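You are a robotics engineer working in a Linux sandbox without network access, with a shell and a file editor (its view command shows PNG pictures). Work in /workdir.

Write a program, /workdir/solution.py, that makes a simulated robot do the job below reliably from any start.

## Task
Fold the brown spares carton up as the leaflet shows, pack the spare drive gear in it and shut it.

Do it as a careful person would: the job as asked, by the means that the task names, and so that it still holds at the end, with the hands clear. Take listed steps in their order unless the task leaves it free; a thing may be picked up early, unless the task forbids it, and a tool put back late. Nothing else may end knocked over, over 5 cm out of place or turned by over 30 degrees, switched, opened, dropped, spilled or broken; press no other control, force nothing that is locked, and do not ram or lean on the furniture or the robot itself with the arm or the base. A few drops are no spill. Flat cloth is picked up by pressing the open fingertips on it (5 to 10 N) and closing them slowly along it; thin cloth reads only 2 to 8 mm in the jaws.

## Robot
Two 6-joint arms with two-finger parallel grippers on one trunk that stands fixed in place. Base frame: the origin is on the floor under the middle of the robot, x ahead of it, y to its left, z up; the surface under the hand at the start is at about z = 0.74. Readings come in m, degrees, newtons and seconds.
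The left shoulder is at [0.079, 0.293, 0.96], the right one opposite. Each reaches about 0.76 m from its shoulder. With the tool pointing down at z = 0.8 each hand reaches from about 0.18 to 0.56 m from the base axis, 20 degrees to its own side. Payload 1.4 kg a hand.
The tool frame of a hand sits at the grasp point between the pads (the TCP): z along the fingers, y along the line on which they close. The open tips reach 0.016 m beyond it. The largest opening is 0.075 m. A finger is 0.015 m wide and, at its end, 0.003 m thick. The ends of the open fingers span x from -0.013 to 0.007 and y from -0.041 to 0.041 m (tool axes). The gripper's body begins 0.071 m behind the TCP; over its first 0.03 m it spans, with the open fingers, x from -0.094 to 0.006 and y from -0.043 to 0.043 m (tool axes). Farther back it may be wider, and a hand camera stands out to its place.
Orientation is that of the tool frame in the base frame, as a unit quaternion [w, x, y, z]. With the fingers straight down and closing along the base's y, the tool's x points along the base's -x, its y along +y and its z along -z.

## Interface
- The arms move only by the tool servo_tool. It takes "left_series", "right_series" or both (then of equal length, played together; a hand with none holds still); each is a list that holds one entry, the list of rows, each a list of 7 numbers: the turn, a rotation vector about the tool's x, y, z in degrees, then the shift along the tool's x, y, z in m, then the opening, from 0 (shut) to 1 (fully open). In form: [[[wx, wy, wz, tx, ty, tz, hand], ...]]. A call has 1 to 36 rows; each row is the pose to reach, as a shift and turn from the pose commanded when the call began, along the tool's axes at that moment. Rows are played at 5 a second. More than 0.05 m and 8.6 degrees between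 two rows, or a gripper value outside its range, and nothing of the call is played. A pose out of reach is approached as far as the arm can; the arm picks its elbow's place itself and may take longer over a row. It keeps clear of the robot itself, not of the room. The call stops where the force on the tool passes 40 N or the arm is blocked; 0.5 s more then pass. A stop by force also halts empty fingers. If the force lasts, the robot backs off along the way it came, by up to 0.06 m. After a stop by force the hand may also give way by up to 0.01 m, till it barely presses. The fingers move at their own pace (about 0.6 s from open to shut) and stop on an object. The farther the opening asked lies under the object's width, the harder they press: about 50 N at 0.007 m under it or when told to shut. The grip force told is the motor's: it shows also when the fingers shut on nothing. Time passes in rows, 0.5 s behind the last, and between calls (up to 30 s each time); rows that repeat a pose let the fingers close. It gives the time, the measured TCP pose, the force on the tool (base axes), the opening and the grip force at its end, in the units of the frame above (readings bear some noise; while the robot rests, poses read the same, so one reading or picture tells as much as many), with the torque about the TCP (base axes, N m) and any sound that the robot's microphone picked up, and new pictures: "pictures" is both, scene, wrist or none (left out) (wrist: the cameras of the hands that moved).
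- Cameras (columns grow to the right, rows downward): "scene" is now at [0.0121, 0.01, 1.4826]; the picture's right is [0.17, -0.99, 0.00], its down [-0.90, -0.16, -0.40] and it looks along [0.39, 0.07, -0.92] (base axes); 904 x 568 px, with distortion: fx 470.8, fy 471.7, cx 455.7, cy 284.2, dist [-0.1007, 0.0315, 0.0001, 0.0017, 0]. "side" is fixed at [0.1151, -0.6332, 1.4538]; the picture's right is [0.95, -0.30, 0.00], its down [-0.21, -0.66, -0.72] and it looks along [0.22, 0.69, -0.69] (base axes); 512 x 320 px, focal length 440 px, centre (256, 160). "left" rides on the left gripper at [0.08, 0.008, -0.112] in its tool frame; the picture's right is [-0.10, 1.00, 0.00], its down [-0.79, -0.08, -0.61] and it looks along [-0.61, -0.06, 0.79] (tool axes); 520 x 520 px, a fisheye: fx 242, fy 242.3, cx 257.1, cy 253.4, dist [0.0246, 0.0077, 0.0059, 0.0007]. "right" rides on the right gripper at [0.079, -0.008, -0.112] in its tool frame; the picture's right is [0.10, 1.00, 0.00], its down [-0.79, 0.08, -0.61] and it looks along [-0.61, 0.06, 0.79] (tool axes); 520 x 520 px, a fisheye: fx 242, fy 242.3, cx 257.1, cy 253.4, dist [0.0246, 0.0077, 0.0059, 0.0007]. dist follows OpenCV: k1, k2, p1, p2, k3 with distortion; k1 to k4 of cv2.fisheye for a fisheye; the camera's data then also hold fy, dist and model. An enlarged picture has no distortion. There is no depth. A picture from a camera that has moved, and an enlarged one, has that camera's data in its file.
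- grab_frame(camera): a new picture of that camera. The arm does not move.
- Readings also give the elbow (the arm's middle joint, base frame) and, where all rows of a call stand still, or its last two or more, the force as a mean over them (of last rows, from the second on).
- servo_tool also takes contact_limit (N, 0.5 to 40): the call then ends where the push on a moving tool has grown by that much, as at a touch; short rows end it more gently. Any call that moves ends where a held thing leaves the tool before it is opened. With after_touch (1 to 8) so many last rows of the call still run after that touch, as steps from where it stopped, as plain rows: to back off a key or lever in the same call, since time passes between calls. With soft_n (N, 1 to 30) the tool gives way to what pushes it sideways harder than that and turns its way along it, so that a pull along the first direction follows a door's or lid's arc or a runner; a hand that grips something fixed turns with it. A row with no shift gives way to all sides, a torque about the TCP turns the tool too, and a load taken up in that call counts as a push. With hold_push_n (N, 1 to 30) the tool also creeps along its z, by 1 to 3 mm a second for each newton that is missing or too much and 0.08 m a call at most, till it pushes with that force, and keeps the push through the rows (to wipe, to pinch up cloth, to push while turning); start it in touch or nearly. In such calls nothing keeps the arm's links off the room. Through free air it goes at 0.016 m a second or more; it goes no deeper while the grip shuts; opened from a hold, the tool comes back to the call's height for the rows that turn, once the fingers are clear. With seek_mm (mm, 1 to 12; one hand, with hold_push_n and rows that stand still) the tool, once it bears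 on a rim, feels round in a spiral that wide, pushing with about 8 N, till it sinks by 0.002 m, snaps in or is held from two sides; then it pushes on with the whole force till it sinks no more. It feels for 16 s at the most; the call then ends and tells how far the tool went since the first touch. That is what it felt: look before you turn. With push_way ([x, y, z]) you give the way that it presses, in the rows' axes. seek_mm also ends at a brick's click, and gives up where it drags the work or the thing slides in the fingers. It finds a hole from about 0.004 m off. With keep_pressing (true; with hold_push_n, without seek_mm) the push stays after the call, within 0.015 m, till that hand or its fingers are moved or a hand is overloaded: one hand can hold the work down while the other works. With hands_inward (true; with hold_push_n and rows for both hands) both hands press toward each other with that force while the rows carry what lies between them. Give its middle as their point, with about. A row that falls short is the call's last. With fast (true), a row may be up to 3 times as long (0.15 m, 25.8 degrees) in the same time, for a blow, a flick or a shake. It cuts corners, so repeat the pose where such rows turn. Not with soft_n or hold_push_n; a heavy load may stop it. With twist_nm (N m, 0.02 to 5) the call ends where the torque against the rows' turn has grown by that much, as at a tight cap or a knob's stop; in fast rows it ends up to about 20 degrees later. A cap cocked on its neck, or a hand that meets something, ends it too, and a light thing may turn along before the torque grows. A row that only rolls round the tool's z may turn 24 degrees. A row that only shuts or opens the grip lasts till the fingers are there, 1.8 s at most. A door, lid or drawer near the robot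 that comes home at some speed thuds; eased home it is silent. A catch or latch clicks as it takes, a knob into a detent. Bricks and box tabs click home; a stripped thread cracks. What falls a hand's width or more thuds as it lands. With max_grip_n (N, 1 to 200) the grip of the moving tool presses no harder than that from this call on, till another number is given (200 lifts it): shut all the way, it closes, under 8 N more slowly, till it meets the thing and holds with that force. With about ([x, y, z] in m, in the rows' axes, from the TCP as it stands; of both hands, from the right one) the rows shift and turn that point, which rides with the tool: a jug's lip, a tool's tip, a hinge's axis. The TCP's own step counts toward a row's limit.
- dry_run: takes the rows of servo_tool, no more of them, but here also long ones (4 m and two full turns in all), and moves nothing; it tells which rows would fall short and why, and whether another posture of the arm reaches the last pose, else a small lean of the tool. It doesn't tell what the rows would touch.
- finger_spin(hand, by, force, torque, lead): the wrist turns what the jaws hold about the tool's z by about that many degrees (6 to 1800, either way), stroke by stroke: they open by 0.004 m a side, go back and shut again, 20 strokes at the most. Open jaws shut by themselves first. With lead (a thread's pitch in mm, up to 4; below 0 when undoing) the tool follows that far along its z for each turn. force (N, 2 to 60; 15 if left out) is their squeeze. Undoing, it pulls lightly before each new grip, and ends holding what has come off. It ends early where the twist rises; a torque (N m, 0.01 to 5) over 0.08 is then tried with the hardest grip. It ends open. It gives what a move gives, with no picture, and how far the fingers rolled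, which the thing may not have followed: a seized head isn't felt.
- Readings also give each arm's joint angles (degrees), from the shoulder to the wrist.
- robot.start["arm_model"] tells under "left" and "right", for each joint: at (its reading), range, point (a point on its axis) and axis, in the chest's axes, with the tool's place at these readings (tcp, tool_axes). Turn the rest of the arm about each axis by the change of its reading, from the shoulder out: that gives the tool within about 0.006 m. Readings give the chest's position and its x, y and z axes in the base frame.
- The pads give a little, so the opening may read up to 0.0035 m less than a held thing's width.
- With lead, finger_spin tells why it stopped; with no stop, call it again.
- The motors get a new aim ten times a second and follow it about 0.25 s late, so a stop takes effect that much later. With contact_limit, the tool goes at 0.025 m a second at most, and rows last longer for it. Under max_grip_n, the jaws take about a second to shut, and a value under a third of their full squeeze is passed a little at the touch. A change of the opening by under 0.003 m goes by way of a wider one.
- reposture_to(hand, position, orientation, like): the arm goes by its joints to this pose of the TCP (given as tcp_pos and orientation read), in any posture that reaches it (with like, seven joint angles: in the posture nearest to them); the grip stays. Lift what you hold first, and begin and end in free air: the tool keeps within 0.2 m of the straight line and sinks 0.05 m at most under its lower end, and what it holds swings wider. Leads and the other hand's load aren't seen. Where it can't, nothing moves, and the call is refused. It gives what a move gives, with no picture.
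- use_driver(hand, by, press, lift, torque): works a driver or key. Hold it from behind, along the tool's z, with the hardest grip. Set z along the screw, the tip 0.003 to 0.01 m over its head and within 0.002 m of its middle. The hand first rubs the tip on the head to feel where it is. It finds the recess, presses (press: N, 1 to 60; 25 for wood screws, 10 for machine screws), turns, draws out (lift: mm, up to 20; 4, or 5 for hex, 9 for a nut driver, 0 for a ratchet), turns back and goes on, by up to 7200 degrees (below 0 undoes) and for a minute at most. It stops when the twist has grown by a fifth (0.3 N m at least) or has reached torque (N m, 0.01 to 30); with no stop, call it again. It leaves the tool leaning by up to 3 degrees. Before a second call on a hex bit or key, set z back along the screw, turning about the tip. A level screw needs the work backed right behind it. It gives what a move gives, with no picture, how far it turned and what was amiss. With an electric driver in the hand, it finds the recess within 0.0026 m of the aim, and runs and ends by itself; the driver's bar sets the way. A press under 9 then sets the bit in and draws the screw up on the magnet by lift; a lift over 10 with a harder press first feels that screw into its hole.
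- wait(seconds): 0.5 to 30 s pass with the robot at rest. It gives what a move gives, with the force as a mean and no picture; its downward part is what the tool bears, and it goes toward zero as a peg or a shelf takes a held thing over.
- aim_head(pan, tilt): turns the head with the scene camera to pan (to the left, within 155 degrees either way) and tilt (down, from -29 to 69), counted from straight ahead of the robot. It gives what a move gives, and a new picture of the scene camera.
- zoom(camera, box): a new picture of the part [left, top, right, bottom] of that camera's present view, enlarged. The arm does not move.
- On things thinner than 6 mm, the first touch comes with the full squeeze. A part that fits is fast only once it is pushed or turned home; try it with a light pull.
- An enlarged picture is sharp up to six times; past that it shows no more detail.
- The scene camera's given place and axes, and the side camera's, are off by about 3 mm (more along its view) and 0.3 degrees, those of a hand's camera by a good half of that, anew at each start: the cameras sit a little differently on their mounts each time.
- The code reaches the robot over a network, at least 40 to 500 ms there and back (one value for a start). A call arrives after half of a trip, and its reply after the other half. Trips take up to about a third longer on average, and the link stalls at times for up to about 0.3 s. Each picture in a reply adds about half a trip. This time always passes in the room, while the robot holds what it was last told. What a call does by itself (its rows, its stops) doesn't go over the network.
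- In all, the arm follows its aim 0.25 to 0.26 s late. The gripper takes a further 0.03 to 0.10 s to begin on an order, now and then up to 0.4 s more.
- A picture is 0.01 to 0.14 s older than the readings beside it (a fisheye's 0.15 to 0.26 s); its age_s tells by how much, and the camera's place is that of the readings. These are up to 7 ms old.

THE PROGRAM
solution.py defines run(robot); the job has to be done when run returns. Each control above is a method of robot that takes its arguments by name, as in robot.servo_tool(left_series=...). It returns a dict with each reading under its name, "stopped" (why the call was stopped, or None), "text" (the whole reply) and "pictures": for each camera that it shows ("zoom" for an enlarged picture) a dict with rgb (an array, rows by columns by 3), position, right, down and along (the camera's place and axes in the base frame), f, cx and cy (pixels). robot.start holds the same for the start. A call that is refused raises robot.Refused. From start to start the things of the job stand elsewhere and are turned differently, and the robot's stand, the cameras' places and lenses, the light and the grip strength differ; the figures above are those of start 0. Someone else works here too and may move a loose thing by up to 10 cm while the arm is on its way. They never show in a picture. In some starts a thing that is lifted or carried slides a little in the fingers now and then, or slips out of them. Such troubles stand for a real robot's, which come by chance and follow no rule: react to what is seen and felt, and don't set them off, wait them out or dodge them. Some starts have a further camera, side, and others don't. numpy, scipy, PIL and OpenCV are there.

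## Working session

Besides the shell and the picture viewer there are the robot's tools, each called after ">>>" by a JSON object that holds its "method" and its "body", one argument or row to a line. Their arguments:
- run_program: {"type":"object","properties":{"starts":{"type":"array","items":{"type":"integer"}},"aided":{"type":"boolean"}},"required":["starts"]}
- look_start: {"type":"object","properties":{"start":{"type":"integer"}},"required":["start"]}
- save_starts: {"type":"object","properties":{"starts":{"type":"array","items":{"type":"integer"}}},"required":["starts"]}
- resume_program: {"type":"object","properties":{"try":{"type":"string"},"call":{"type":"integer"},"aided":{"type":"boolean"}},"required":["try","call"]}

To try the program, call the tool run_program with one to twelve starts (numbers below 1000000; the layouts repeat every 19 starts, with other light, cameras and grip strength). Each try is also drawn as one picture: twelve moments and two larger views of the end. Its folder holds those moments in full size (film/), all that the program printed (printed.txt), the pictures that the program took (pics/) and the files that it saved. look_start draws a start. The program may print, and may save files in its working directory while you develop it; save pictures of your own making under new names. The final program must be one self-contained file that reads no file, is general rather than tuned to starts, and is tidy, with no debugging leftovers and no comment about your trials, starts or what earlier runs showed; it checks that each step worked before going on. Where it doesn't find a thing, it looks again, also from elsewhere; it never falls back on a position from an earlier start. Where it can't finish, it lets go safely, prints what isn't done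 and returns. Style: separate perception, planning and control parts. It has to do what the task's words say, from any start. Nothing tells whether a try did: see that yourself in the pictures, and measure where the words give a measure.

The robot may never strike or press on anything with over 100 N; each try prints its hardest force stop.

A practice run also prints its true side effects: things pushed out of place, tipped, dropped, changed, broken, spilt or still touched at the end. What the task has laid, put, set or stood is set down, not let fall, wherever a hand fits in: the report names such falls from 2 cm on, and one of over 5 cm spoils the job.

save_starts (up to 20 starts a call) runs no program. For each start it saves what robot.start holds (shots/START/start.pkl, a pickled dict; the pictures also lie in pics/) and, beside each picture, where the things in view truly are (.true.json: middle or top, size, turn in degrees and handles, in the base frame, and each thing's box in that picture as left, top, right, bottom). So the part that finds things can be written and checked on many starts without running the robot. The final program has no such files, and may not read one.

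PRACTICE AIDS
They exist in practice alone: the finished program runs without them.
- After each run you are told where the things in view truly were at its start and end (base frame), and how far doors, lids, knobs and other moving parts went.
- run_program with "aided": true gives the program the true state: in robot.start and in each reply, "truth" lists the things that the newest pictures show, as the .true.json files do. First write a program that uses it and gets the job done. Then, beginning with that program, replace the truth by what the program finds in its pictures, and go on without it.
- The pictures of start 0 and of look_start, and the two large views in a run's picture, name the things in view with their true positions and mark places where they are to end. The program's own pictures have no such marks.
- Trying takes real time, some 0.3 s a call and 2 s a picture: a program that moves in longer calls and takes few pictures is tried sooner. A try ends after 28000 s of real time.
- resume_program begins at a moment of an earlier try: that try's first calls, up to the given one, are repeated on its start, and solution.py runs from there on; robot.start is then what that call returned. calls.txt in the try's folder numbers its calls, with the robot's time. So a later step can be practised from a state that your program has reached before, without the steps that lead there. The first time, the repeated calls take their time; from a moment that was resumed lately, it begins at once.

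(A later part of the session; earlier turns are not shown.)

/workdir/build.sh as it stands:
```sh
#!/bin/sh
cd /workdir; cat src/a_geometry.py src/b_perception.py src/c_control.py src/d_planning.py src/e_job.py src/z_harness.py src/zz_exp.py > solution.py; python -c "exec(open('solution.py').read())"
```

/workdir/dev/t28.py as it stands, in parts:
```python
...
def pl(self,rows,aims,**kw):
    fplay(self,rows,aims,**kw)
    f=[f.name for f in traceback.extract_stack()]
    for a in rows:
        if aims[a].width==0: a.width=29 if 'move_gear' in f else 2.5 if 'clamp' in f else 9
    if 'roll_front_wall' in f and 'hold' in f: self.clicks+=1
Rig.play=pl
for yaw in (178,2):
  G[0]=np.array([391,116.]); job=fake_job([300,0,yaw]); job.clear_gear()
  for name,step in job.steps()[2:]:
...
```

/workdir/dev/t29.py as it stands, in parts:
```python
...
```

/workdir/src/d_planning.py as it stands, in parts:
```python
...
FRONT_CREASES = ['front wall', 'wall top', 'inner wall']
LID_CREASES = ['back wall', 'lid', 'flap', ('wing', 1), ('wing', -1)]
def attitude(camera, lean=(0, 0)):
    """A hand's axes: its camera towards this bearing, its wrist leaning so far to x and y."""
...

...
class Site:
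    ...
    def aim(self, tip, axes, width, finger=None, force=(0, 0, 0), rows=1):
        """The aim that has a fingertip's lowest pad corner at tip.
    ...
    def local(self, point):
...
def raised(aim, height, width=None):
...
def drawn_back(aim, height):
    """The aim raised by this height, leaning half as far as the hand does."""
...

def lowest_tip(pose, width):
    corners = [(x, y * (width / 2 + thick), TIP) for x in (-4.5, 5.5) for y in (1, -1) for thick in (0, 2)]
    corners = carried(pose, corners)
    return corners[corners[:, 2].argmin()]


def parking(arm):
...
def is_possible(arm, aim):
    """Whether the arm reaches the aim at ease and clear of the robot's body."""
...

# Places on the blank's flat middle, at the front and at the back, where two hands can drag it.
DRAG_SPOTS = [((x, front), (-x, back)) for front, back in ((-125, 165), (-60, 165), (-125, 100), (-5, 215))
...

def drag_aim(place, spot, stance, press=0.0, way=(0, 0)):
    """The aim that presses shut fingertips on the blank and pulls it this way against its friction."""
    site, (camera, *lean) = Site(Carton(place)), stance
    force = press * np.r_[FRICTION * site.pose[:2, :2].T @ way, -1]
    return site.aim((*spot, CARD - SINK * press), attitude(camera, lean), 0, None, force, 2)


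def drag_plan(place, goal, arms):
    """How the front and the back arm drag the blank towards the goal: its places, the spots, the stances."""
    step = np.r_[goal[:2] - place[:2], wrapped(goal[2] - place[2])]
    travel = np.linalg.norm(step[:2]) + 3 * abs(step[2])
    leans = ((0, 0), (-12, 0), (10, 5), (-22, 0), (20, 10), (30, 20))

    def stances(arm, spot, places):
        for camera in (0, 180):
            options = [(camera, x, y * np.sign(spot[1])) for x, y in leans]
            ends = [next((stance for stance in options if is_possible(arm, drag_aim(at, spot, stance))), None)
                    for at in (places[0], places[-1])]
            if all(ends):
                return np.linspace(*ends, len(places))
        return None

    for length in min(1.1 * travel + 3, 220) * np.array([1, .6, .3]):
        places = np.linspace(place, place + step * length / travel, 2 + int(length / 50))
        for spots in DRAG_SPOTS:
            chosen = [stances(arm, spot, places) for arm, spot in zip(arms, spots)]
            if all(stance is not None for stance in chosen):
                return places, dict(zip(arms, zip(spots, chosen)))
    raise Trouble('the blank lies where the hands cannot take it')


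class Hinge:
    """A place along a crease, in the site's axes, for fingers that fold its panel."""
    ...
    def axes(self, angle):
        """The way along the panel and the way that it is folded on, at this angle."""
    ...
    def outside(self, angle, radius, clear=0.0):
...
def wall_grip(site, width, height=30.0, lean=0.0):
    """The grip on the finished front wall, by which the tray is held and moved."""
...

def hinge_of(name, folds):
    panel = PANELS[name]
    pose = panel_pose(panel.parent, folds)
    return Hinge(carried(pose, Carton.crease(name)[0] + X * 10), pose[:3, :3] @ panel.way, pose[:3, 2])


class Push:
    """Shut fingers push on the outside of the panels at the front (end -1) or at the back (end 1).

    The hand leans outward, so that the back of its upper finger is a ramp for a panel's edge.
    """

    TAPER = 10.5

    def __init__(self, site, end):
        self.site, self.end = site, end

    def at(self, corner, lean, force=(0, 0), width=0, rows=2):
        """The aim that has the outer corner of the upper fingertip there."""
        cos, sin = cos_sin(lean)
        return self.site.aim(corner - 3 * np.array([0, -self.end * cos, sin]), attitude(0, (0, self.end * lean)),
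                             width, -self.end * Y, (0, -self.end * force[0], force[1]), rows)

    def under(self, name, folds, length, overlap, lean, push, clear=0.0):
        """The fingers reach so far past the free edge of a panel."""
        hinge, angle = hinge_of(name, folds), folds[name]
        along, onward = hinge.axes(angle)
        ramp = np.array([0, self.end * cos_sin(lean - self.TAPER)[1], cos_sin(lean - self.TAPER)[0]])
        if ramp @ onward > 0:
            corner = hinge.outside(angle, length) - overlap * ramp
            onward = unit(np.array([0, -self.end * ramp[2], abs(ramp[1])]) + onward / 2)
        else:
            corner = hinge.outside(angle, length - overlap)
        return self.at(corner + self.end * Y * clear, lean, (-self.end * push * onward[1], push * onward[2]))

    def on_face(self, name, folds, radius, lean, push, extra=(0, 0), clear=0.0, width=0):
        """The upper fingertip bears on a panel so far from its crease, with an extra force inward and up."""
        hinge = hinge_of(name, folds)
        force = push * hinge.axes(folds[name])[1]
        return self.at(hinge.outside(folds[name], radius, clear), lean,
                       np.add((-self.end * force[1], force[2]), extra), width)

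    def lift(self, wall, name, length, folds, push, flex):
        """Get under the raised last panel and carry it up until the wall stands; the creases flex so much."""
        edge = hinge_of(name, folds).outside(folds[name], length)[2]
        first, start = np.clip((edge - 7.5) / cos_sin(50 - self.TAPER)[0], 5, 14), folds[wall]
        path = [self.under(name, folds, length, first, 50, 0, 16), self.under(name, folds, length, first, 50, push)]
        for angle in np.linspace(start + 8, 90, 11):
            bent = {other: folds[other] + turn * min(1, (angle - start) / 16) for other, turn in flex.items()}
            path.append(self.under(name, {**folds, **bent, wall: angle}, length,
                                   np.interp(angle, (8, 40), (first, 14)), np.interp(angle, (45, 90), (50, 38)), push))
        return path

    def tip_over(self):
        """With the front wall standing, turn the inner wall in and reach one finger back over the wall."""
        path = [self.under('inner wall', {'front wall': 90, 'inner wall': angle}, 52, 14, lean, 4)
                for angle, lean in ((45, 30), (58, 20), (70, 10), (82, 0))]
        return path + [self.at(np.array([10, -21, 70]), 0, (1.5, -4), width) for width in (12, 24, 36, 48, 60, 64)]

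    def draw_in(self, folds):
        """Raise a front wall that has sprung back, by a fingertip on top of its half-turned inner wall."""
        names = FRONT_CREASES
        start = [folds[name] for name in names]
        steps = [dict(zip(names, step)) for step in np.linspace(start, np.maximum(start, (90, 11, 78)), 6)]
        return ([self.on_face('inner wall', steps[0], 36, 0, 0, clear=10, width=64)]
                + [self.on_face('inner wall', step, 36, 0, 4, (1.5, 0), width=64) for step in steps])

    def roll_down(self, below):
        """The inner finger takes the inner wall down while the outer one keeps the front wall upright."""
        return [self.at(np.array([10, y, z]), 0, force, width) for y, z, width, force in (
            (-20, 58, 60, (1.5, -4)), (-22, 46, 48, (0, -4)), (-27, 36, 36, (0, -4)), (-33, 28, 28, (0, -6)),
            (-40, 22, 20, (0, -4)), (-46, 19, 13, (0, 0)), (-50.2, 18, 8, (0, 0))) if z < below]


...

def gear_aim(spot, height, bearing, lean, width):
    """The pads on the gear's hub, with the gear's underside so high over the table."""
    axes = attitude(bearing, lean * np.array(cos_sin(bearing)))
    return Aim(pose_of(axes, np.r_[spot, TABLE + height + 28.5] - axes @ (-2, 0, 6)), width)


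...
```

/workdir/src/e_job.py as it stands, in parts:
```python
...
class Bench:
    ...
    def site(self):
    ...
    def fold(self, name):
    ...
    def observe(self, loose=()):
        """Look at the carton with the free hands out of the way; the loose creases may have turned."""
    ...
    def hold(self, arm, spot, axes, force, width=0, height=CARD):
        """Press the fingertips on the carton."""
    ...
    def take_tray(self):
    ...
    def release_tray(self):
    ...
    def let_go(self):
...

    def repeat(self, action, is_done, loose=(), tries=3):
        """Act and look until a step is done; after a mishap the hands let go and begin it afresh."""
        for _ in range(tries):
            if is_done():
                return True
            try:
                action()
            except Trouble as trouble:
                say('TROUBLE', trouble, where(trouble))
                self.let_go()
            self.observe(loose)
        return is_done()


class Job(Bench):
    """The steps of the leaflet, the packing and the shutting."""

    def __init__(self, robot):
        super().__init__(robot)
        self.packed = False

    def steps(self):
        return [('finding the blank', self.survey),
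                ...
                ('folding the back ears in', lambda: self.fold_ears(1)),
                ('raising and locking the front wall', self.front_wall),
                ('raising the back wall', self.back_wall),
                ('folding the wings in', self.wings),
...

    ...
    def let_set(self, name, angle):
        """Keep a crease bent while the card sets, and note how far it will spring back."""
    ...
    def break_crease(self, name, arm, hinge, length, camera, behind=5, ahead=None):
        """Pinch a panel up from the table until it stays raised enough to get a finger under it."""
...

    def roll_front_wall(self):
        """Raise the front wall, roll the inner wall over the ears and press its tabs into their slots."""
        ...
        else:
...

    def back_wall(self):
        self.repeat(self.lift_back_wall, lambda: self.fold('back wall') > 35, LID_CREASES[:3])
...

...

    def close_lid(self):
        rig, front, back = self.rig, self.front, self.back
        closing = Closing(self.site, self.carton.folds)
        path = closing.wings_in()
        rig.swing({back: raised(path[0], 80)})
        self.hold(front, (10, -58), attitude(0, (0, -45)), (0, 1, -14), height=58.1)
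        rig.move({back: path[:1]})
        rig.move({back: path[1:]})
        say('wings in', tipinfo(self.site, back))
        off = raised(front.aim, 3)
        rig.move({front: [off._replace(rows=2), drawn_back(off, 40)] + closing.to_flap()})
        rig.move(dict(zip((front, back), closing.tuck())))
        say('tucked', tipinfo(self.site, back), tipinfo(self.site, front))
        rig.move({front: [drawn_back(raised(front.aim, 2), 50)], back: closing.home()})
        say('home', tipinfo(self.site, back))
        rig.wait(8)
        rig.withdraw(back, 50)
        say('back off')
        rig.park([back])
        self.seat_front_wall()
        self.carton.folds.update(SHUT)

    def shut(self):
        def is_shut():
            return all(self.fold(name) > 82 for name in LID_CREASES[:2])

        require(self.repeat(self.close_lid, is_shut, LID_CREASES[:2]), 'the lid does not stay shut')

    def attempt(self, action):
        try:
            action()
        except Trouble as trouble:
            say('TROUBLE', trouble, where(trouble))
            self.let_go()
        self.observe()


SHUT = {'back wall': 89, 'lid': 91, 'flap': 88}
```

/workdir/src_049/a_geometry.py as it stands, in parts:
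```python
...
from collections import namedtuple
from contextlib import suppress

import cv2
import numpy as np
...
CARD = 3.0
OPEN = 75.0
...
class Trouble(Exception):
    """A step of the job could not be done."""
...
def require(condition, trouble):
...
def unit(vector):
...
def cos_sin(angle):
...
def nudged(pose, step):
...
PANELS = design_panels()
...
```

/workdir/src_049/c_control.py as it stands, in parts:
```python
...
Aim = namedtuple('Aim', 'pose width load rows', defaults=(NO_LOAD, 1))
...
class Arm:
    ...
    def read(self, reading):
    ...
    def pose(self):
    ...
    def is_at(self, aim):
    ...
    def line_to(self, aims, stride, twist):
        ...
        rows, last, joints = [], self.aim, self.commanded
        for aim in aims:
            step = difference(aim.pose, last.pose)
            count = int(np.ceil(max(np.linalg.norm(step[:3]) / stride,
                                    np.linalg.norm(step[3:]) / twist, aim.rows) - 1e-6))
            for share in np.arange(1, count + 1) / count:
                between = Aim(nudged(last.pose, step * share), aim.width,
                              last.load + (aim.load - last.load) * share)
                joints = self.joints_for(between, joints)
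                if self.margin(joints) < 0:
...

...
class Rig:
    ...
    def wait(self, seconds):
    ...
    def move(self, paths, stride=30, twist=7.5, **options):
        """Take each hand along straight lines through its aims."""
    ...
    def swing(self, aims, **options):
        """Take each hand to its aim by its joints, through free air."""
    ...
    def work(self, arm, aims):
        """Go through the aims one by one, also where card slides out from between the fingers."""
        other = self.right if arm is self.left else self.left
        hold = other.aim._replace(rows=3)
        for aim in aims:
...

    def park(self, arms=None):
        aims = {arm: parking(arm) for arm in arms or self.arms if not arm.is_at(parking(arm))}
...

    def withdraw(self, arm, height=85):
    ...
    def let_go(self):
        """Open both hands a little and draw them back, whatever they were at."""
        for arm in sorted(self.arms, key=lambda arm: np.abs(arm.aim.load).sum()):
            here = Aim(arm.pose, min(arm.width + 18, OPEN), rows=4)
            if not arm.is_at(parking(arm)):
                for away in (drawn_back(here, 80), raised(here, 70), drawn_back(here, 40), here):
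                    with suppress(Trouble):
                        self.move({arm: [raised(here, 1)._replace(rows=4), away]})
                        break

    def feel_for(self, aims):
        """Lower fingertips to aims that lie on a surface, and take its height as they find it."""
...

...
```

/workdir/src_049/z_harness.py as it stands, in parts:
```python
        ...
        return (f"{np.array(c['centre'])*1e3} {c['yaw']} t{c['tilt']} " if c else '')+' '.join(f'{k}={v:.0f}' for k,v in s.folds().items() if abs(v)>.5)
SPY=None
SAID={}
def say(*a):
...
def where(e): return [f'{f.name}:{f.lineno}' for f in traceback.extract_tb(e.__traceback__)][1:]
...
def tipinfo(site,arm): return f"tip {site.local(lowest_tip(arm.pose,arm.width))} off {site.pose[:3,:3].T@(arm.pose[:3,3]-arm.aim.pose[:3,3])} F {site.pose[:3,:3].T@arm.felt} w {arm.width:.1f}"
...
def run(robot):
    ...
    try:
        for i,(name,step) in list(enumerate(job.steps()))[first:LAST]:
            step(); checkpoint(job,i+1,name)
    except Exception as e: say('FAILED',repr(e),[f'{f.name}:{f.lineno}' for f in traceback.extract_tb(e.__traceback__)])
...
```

```bash
cd /workdir; python - <<'EOF'
p='src/d_planning.py'; s=open(p).read()
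a=s.index("# Places on the blank's flat middle"); b=s.index("def drag_aim")
s=s[:a]+'''# Places on the blank's flat middle where the front and the back hand can drag it.
DRAG_SPOTS = [[(x, y) for y in ys for x in (0, 35, -35, -60)] for ys in ((-125, -75), (165, 135))]


'''+s[b:]
a=s.index("    def stances(arm, spot, places):"); b=s.index("    raise Trouble('the blank lies where")
s=s[:a]+'''    def stance_at(arm, at, spot, camera):
        options = [(camera, x, y * np.sign(spot[1])) for x, y in leans]
        return next((stance for stance in options if all(
            is_possible(arm, raised(drag_aim(at, spot, stance), height)) for height in (0, 85))), None)

    def part_of(arm, spots, places):
        for spot, camera in product(spots, (0, 180)):
            ends = [stance_at(arm, at, spot, camera) for at in (places[0], places[-1])]
            if all(ends):
                return spot, np.linspace(*ends, len(places))
        return None

    for length in min(1.1 * travel + 3, 220) * np.array([1, .6, .3]):
        places = np.linspace(place, place + step * length / travel, 2 + int(length / 50))
        plan = {arm: part_of(arm, spots, places) for arm, spots in zip(arms, DRAG_SPOTS)}
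        if all(plan.values()):
            return places, plan
'''+s[b:]
open(p,'w').write(s)
p='src/a_geometry.py'; s=open(p).read()
s=s.replace("from contextlib import suppress\n","from contextlib import suppress\nfrom itertools import product\n")
open(p,'w').write(s)
EOF
./build.sh;  time python dev/t29.py | grep -v "\[((0, -125), (0, 0, 0)), ((0, 165), (0, 0, 0))\] \[\]"
```

```text
0 [ 260.   -2. -152.] 1 [((-35, -125), (0, -22, 0)), ((0, 165), (0, 0, 0))] []
0 [ 266.5   70.1 -162.7] 1 [((0, -125), (0, -22, 0)), ((0, 165), (0, 0, 0))] []
1 [ 409.6 -141.5  161.5] 2 [((0, -125), (0, 10, -5)), ((0, 165), (0, 0, 0))] []
1 [305.6 -86.4 161.1] 1 [((0, -125), (0, 0, 0)), ((0, 165), (0, -12, 0))] []
2 [ 419. -180.  171.] 2 [((0, -125), (0, 10, -5)), ((0, 165), (0, 0, 0))] []
2 [ 401.9 -133.9  165.1] 2 [((0, -125), (0, 10, -5)), ((0, 165), (0, 0, 0))] []
2 [ 418.  -238.6  168.1] 2 [((0, -125), (0, 20, -10)), ((0, 165), (0, 0, 0))] []
3 [ 375. -249.  142.] 2 [((0, -125), (0, 30, -20)), ((0, 165), (0, 0, 0))] []
3 [ 341.4 -287.   149.5] 2 [((0, -125), (0, 30, -20)), ((0, 165), (0, 0, 0))] []
3 [ 351.5 -251.4  156.4] 2 [((0, -125), (0, 20, -10)), ((0, 165), (0, 0, 0))] []
4 [289. -92. 165.] 1 [((0, -125), (0, 0, 0)), ((0, 165), (0, -12, 0))] []
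4 [ 265.  -146.3  179.1] 1 [((0, -125), (0, 0, 0)), ((0, 165), (0, -12, 0))] []
!! slide:1460 rows 18 gap 163(5, 7) body 189 far 479 margin 6 l3
6 [ 263.1 -165.4 -165.2] 1 [((0, -125), (0, -22, 0)), ((0, 165), (0, 0, 0))] []
6 [ 266.1 -147.4 -153.4] 2 [((-35, -125), (0, -12, 0)), ((0, 165), (0, 0, 0))] []
!! slide:1460 rows 10 gap 160(5, 5) body 165 far 459 margin 28 r4
!! follow:1458 rows 5 gap 160(5, 5) body 165 far 466 margin 30 r4
!! _ff:56 rows 2 gap 160(5, 5) body 165 far 473 margin 39 l3
!! follow:1458 rows 18 gap 127(5, 5) body 165 far 474 margin 39 l3
9 [ 302.9 -164.  -160.3] 1 [((0, -125), (0, -12, 0)), ((0, 165), (0, 0, 0))] []
11 [ 398.3 -224.9 -174.5] 2 [((0, -125), (0, 10, -5)), ((0, 165), (0, 0, 0))] []
12 [487.3 -67.4 168.7] 2 [((0, -125), (0, 10, -5)), ((0, 165), (0, 0, 0))] []
14 [ 431.1 -160.  -131.2] 2 [((0, -125), (0, 0, 0)), ((0, 165), (0, 20, 10))] []
15 [251. -80. 161.] 1 [((0, -125), (0, 0, 0)), ((-35, 165), (0, -22, 0))] []
15 [ 280.9 -131.4  157.9] 1 [((0, -125), (0, 0, 0)), ((0, 165), (0, -22, 0))] []
15 [ 191.8 -118.   158.6] 1 the blank lies where the hands cannot take it [Trouble('the blank lies where the hands cannot take it')]
18 [304. -43. 147.] 1 [((0, -125), (0, 0, 0)), ((0, 165), (0, -22, 0))] []
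18 [373.5 -84.1 139.7] 2 [((0, -125), (0, 10, -5)), ((0, 165), (0, 0, 0))] []
18 [253.5 -81.8 154.9] 1 [((0, -125), (0, 0, 0)), ((-35, 165), (0, -22, 0))] []
real	0m17.616s
user	0m17.610s
sys	0m0.107s
```

```bash
cd /workdir; python - <<'EOF'
p='src/d_planning.py'; s=open(p).read()
a=s.index("class Push:"); b=s.index("def gear_aim(")
s=s[:a]+'''class Push:
    """Shut fingers push on the outside of the panels at the front (end -1) or at the back (end 1).

    The hand leans outward, so that the back of its upper finger is a ramp for a panel's edge.
    """

    def __init__(self, site, end):
        self.site, self.end = site, end

    def at(self, corner, lean, force=(0, 0)):
        """The aim that has the outer corner of the upper fingertip there."""
        cos, sin = cos_sin(lean)
        return self.site.aim(corner - 3 * np.array([0, -self.end * cos, sin]), attitude(0, (0, self.end * lean)),
                             0, -self.end * Y, (0, -self.end * force[0], force[1]), 2)

    def under(self, name, folds, overlap, lean, push, clear=0.0):
        """The fingers reach so far past the far edge of a panel."""
        hinge, angle, length = hinge_of(name, folds), folds[name], length_of(name)
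        along, onward = hinge.axes(angle)
        cos, sin = cos_sin(lean - np.interp(overlap, (27, 60), (10.5, 17)))
        ramp = np.array([0, self.end * sin, cos])
        if ramp @ onward > 0:
            corner = hinge.outside(angle, length) - overlap * ramp
            onward = unit(np.array([0, -self.end * cos, sin]) + onward / 2)
        else:
            corner = hinge.outside(angle, length - overlap)
        return self.at(corner + self.end * Y * clear, lean, (-self.end * push * onward[1], push * onward[2]))

    def on_face(self, name, folds, radius, lean, push, extra=(0, 0), clear=0.0):
        """The upper fingertip bears on a panel so far from its crease, with an extra force inward and up."""
        hinge = hinge_of(name, folds)
        force = push * hinge.axes(folds[name])[1]
        return self.at(hinge.outside(folds[name], radius, clear), lean,
                       np.add((-self.end * force[1], force[2]), extra))

    def lift(self, wall, name, folds, push, flex):
        """Get under the raised last panel and carry it up until the wall stands; the creases flex so much."""
        edge = hinge_of(name, folds).outside(folds[name], length_of(name))[2]
        first, start = np.clip((edge - 7.5) / .77, 5, 14), folds[wall]
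        path = [self.under(name, folds, first, 50, 0, 16), self.under(name, folds, first, 50, push)]
        for angle in np.linspace(start + 8, 90, 11):
            bent = {other: folds[other] + turn * min(1, (angle - start) / 16) for other, turn in flex.items()}
            path.append(self.under(name, {**folds, **bent, wall: angle}, np.interp(angle, (8, 40), (first, 14)),
                                   np.interp(angle, (45, 90), (50, 38)), push))
        return path

    def ease_off(self, wall, name, folds):
        """Let the wall spring back onto the fingers, and leave it."""
        return [self.under(name, {**folds, wall: angle}, 14, 45, 0, clear)
                for angle, clear in ((80, 0), (65, 0), (50, 0), (48, 50))]


class Roll:
    """Half-open fingers roll the inner wall over: the inner one turns it, the outer one steadies the front wall.

    The narrow strip on the wall's top only bends when the push comes close to it.
    """

    def __init__(self, site, folds):
        self.site, self.rest = site, np.array([folds[name] for name in FRONT_CREASES])

    def at(self, corner, lean, force, width=24, finger=Y):
        """The aim that has a pad's corner at this y and z, with a force inward and up."""
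        return self.site.aim(np.r_[10, corner], attitude(0, (0, -lean)), width, finger, (0, *force), 2)

    def poke(self, angles, lean, push, inward=0.0, clear=0.0):
        hinge = hinge_of('inner wall', dict(zip(FRONT_CREASES, angles)))
        force = push * hinge.axes(angles[2])[1] + inward * Y
        return self.at(hinge.outside(angles[2], 12, clear)[1:], lean, force[1:])

    def stand(self):
        """Bring the front wall upright again: by the inner wall or, if that has gone over, by the outer pad."""
        wall, top, inner = self.rest
        if top + inner < 65:
            return ([self.poke(self.rest, 55, push, 0, clear) for push, clear in ((0, 36), (0, 10), (1.5, 0))]
                    + [self.poke((angle, top + 3, inner + 3), 52, 2.7) for angle in np.linspace(wall, 90, 6)[1:]])
        hinge = hinge_of('front wall', {})
        steps = [(wall, 0, 30), (wall, 0, 8)] + [(angle, 4, 0) for angle in np.linspace(wall, 90, 6)]
        return [self.at(hinge.outside(angle, 47, clear)[1:], 47, push * hinge.axes(angle)[1][1:], 64, -Y)
                for angle, push, clear in steps] + [self.at((-63, 49), 35, (4, 0), 28, -Y)]

    def turn_top(self):
        _, top, inner = self.rest
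        if top + inner >= 65:
            return [self.at((-39.5, 55), 12, (5, -9))]
        return [self.poke((90, angle, inner + 14), lean, 11, inward)._replace(rows=3)
                for angle, lean, inward in ((14, 48, 0), (30, 36, 0), (46, 24, 1), (62, 12, 2), (78, 3, 3)) if angle > top]

    def wipe(self):
        return [self.at((y, z), 0, force, width) for y, z, width, force in (
            (-39, 45, 24, (2, -12)), (-39, 30, 24, (3, -8)), (-45, 22, 18, (3, -4)), (-53, 21, 10, (2, -2)))]


class Closing:
    """The lid's way down: the back hand pushes the lid, the front hand steers its flap in."""

    REACH = 53

    def __init__(self, site, folds):
        self.behind, self.before, self.folds = Push(site, 1), Push(site, -1), folds

    def lid(self, angle, push=0.0, extra=(0, 0)):
        return self.behind.on_face('lid', {'back wall': 90, 'lid': angle}, self.REACH, 42, push, extra)

    def flap(self, lid, angle, push, radius=33, clear=0.0):
        return self.before.on_face('flap', {'back wall': 90, 'lid': lid, 'flap': angle}, radius, 45, push, clear=clear)

    def wall_up(self):
        """Reach far under the lid and raise the back wall by it."""
        wall, slack, overlap = self.folds['back wall'], self.folds['lid'], length_of('lid') - self.REACH
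        path = [self.behind.under('lid', self.folds, reach, 55, push, clear)
                for reach, push, clear in ((14, 0, 38), (overlap, 0, 16), (overlap, 1, 0))]
        return path + [self.behind.under('lid', {'back wall': rise, 'lid': slack + 8}, overlap, lean, 2)
                       for rise, lean in np.linspace((wall, 57), (90, 45), 8)[1:]]

    def wings_in(self):
        """Tip the lid until its wings are between the sides."""
        angles = [angle for angle in range(18, 49, 6) if angle > self.folds['lid'] + 10]
        return [self.lid(angle, 3.6, (1, -1)) for angle in angles + [54]] + [self.lid(54, 0, (1.2, -4))]

    def to_flap(self):
        return [self.flap(54, self.folds['flap'], 0, clear=clear) for clear in (22, 3)]

    def tuck(self):
        """Paths for the front and the back hand that bend the flap in and lower its edge behind the wall."""
        steps = [(56, self.folds['flap'] + 8, 3, 33, (1.2, -3))]
        steps += [(56, angle, 5.2, 33, (5.5, -3)) for angle in (87, 99, 110)]
        steps += [(lid, 108, 5.2, radius, (5.5, -4.5)) for lid, radius in ((63, 30), (69, 25), (75, 17))]
        return ([self.flap(*step[:4])._replace(rows=4) for step in steps],
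                [self.lid(step[0], 0, step[4])._replace(rows=4) for step in steps])

    def home(self):
        return [self.lid(angle, 0, (2.5, -3.5))._replace(rows=3) for angle in (79, 84, 88)]


'''+s[b:]
s=s.replace('''def hinge_of(name, folds):''','''def length_of(name):
    panel = PANELS[name]
    return (panel.outline @ panel.way[:2]).max() - panel.crease


def hinge_of(name, folds):''')
open(p,'w').write(s)

p='src/e_job.py'; s=open(p).read()
a=s.index("    def roll_front_wall(self):"); b=s.index("    def back_wall(self):")
s=s[:a]+'''    def hold_floor(self):
        self.hold(self.back, (15, 20), attitude(40, (3, 35)), (0, 0, -24))

    def lift_front_wall(self):
        rig, worker = self.rig, self.front
        if self.fold('front wall') < 8:
            self.break_crease('inner wall', worker, Hinge((10, -123.4, CARD / 2), -Y), 52, 0, 1)
        push, folds = Push(self.site, -1), {name: self.fold(name) for name in FRONT_CREASES}
        path = push.lift('front wall', 'inner wall', folds, 3.5, {'inner wall': 12})
        rig.swing({worker: raised(path[0], 70)})
        self.hold_floor()
        rig.move({worker: path[:1]})
        rig.move({worker: path[1:]})
        say('lifted', tipinfo(self.site, worker))
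        self.let_set('front wall', 88)
        rig.move({worker: push.ease_off('front wall', 'inner wall', folds)})
        rig.withdraw(self.back)

    def front_wall(self):
        self.repeat(self.lift_front_wall, lambda: self.fold('front wall') > 35, FRONT_CREASES)
        require(self.fold('front wall') > 25, 'the front wall does not come up')

    def roll_over(self):
        """Roll the inner wall over the ears and squeeze it until its tabs click into their slots."""
        rig, worker, clicks = self.rig, self.front, self.rig.clicks
        roll = Roll(self.site, self.carton.folds)
        path = roll.stand()
        rig.swing({worker: raised(path[0], 70)})
        self.hold_floor()
        rig.move({worker: path[:2]}, max_grip_n=45)
        rig.move({worker: path[2:]})
        say('stood', tipinfo(self.site, worker))
        rig.work(worker, roll.turn_top() + roll.wipe())
        rig.work(worker, [wall_grip(self.site, 0, 22)._replace(rows=6)])
        say('pinched', tipinfo(self.site, worker), rig.clicks - clicks)
        require(5 < worker.width < 14, 'the inner wall has not come down')
        rig.withdraw(self.back)
        rig.park([self.back])
        if rig.clicks < clicks + 2:
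            self.press_tabs(clicks + 2)
        self.is_locked = rig.clicks > clicks
        self.carton.folds.update(LOCKED if self.is_locked else zip(FRONT_CREASES, (52, 40, 62)))
        rig.move({worker: [wall_grip(self.site, 24, 22)._replace(rows=3), wall_grip(self.site, 24, 90)]})

    def press_tabs(self, clicks):
        """One hand keeps the inner wall down and leans aside, the other presses on the wall's top."""
        rig, worker, presser = self.rig, self.front, self.back
        rig.move({worker: [wall_grip(self.site, 0, 22)]}, max_grip_n=5)
        rig.move({worker: [wall_grip(self.site, 0, 18, 32)]}, settle=1)
        wall = self.site.local(worker.pose[:3, 3])[1]
        for inward, force in ((1, 26), (-2, 30), (3, 30), (0, 33)):
            self.hold(presser, (-52, wall + inward), attitude(45, (-15, 27)), (0, -1, -force), height=58.1)
            say('pressed', tipinfo(self.site, presser), rig.clicks)
            rig.withdraw(presser, 50)
            if rig.clicks >= clicks:
                break
        rig.park([presser])
        rig.move({worker: [wall_grip(self.site, 0, 22)]})

    def seat_front_wall(self):
        """Press the flat fingertips across the front wall's top, so that it lies level."""
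        self.hold(self.front, (0, -55.5), attitude(-90), (0, 0, -28), height=58.5)
        self.rig.wait(5)
        say('seating', tipinfo(self.site, self.front))
        self.rig.withdraw(self.front, 50)

    def lock_front_wall(self):
        for _ in range(5):
            self.attempt(self.roll_over)
            self.observe(() if self.is_locked else FRONT_CREASES)
            if self.is_locked:
                break
        require(self.is_locked, 'the tabs do not click home')
        self.attempt(self.seat_front_wall)
        self.observe()

    # ------------------------------------------------- back wall and lid

    def lift_back_wall(self):
        rig, worker = self.rig, self.back
        if self.fold('back wall') < 8:
            self.release_tray()
            self.break_crease('flap', worker, Hinge((10, 229.6, CARD / 2), Y), 45.7, 0)
        push, folds = Push(self.site, 1), {name: self.fold(name) for name in LID_CREASES[:3]}
        path = push.lift('back wall', 'flap', folds, 1.8, {'flap': 5, 'lid': 9})
        path.append(push.under('flap', {'back wall': 90, 'lid': 17, 'flap': folds['flap'] + 7}, 14, 35, 2))
        rig.swing({worker: raised(path[0], 80)})
        self.take_tray()
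        rig.move({worker: path[:1]})
        rig.move({worker: path[1:]})
        say('lifted', tipinfo(self.site, worker))
        self.let_set('back wall', 82)
        rig.move({worker: push.ease_off('back wall', 'flap', {**folds, 'lid': 3})})

'''+s[b:]
a=s.index("    def close_lid(self):")
s=s[:a]+'''    def close_lid(self):
        rig, front, back = self.rig, self.front, self.back
        closing = Closing(self.site, self.carton.folds)
        path = closing.wall_up()
        rig.swing({back: raised(path[0], 80)})
        self.hold(front, (10, -58), attitude(0, (0, -45)), (0, 1, -14), height=58.1)
        rig.move({back: path[:2]})
        say('under', tipinfo(self.site, back))
        rig.move({back: path[2:]})
        say('wall up', tipinfo(self.site, back))
        rig.move({back: closing.wings_in()})
        say('wings in', tipinfo(self.site, back))
        require(back.felt[2] < 15, 'the wings do not go in')
        off = raised(front.aim, 3)
        rig.move({front: [off._replace(rows=2), drawn_back(off, 40)] + closing.to_flap()})
        rig.move(dict(zip((front, back), closing.tuck())))
        say('tucked', tipinfo(self.site, back), tipinfo(self.site, front))
        require(back.felt[2] < 18, 'the flap does not go in')
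        rig.move({front: [drawn_back(raised(front.aim, 2), 50)], back: closing.home()})
        say('home', tipinfo(self.site, back))
        rig.wait(8)
        rig.withdraw(back, 50)
        say('back off')
        self.carton.folds.update(SHUT)

    def shut(self):
        def is_shut():
            return all(self.fold(name) > 78 for name in LID_CREASES[:2])

        require(self.repeat(self.close_lid, is_shut, LID_CREASES[:2]), 'the lid does not stay shut')
        self.attempt(self.seat_front_wall)
        self.observe(LID_CREASES[:2])
        require(is_shut(), 'the lid does not stay shut')


LOCKED = {'front wall': 90, 'wall top': 85, 'inner wall': 95, **{(kind, s): 89 for kind in ('side', 'front ear') for s in (1, -1)}}
SHUT = {'back wall': 89, 'lid': 88, 'flap': 88}
'''
s=s.replace('''    def repeat(self, action, is_done, loose=(), tries=3):
        """Act and look until a step is done; after a mishap the hands let go and begin it afresh."""
        for _ in range(tries):
            if is_done():
                return True
            try:
                action()
            except Trouble as trouble:
                say('TROUBLE', trouble, where(trouble))
                self.let_go()
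            self.observe(loose)
''','''    def attempt(self, action):
        """Act; after a mishap the hands let go."""
        try:
            action()
        except Trouble as trouble:
            say('TROUBLE', trouble, where(trouble))
            self.let_go()

    def repeat(self, action, is_done, loose=(), tries=3):
        """Act and look until a step is done."""
        for _ in range(tries):
            if is_done():
                return True
            self.attempt(action)
            self.observe(loose)
''')
s=s.replace("""                ('raising and locking the front wall', self.front_wall),
""","""                ('raising the front wall', self.front_wall),
                ('rolling the inner wall over and locking it', self.lock_front_wall),
""")
s=s.replace("        self.packed = False\n\n    def steps","        self.is_locked = self.packed = False\n\n    def steps").replace("class Job(Bench):\n    \"\"\"The steps of the leaflet, the packing and the shutting.\"\"\"\n","class Job(Bench):\n    \"\"\"The steps of the leaflet, the packing and the shutting.\"\"\"\n")
open(p,'w').write(s)

p='src/c_control.py'; s=open(p).read()
a=s.index("        for aim in aims:\n            try:\n                self.move({arm: [aim]})"); b=s.index("    def park(self")
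s=s[:a]+'''        for aim in aims:
            for _ in range(4):
                with suppress(Slipped):
                    self.move({arm: [aim], other: [hold]})
                    break
            say('worked', tipinfo(JOB[0].site, arm))

'''+s[b:]
s=s.replace("hold = other.aim._replace(rows=3)","hold = other.aim._replace(rows=1)")
a=s.index("        for arm in sorted(self.arms, key=lambda arm: np.abs(arm.aim.load).sum()):"); b=s.index("    def feel_for(")
s=s[:a]+'''        for arm in sorted(self.arms, key=lambda arm: np.abs(arm.aim.load).sum()):
            here = Aim(arm.pose, min(arm.width + 18, OPEN), rows=4)
            if not arm.is_at(parking(arm)):
                for away in ways_out(here):
                    with suppress(Trouble):
                        self.move({arm: [raised(Aim(arm.pose, here.width), 1)._replace(rows=4), away]})
                        break

'''+s[b:]
open(p,'w').write(s)
p='src/d_planning.py'; s=open(p).read()
s=s.replace('''def lowest_tip(pose, width):''','''def ways_out(aim):
    """Aims that take a hand up and out of the work, the gentlest first."""
    up = raised(aim, 75)
    upright = 25 * np.cross(aim.pose[:3, 2], -Z)
    others = [np.r_[0, 0, 0, upright], np.r_[40 * X, upright], np.r_[-40 * X, 0, 0, 0]]
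    return [drawn_back(aim, 80), up] + [Aim(nudged(up.pose, step), aim.width) for step in others] + [aim]


def lowest_tip(pose, width):''')
open(p,'w').write(s)
p='src/z_harness.py'; s=open(p).read()
s=s.replace("SPY=None\n","SPY=None; JOB=[None]\n").replace("    try:\n        for i,(name,step)","    JOB[0]=job; job.__dict__.setdefault('is_locked',False)\n    if job.packed and first==11: first=12\n    try:\n        for i,(name,step)")
open(p,'w').write(s)
EOF
./build.sh; sed -i "s/if 'roll_front_wall' in f and 'hold' in f: self.clicks+=1/if 'press_tabs' in f and 'hold' in f: self.clicks+=1/; s/job=fake_job(\[300,0,yaw\]);/job=JOB[0]=fake_job([300,0,yaw]);/" dev/t28.py; python dev/t28.py
```

```text
178 raising the far side
178 raising the near side
178 folding the front ears in
178 folding the back ears in
178 raising the front wall
178 rolling the inner wall over and locking it
!! work:821 rows 2 gap 19(5, 6) body 230 far 394 margin 45 l4
!! work:821 rows 2 gap 20(5, 6) body 230 far 395 margin 48 l4
!! withdraw:832 rows 5 gap 18(5, 5) body 243 far 389 margin 53 r3
!! hold:1515 rows 14 gap 36(1, 0) body 212 far 502 margin 6 r4
178 raising the back wall
178 folding the wings in
178 folding the flap in
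!! fold_flap:1842 rows 14 gap 19(5, 6) body 231 far 390 margin 40 r5
!! fold_flap:1844 rows 12 gap 19(5, 6) body 200 far 375 margin 40 r5
178 packing the gear
178 shutting the lid
2 raising the far side
2 raising the near side
2 folding the front ears in
2 folding the back ears in
2 raising the front wall
2 rolling the inner wall over and locking it
!! withdraw:832 rows 5 gap 18(5, 5) body 243 far 389 margin 53 l3
!! hold:1515 rows 14 gap 36(0, 1) body 212 far 502 margin 6 l3
2 raising the back wall
2 folding the wings in
2 folding the flap in
2 packing the gear
!! move_gear:1887 rows 36 gap 333(5, 0) body 238 far 552 margin 5 l4
2 shutting the lid
```

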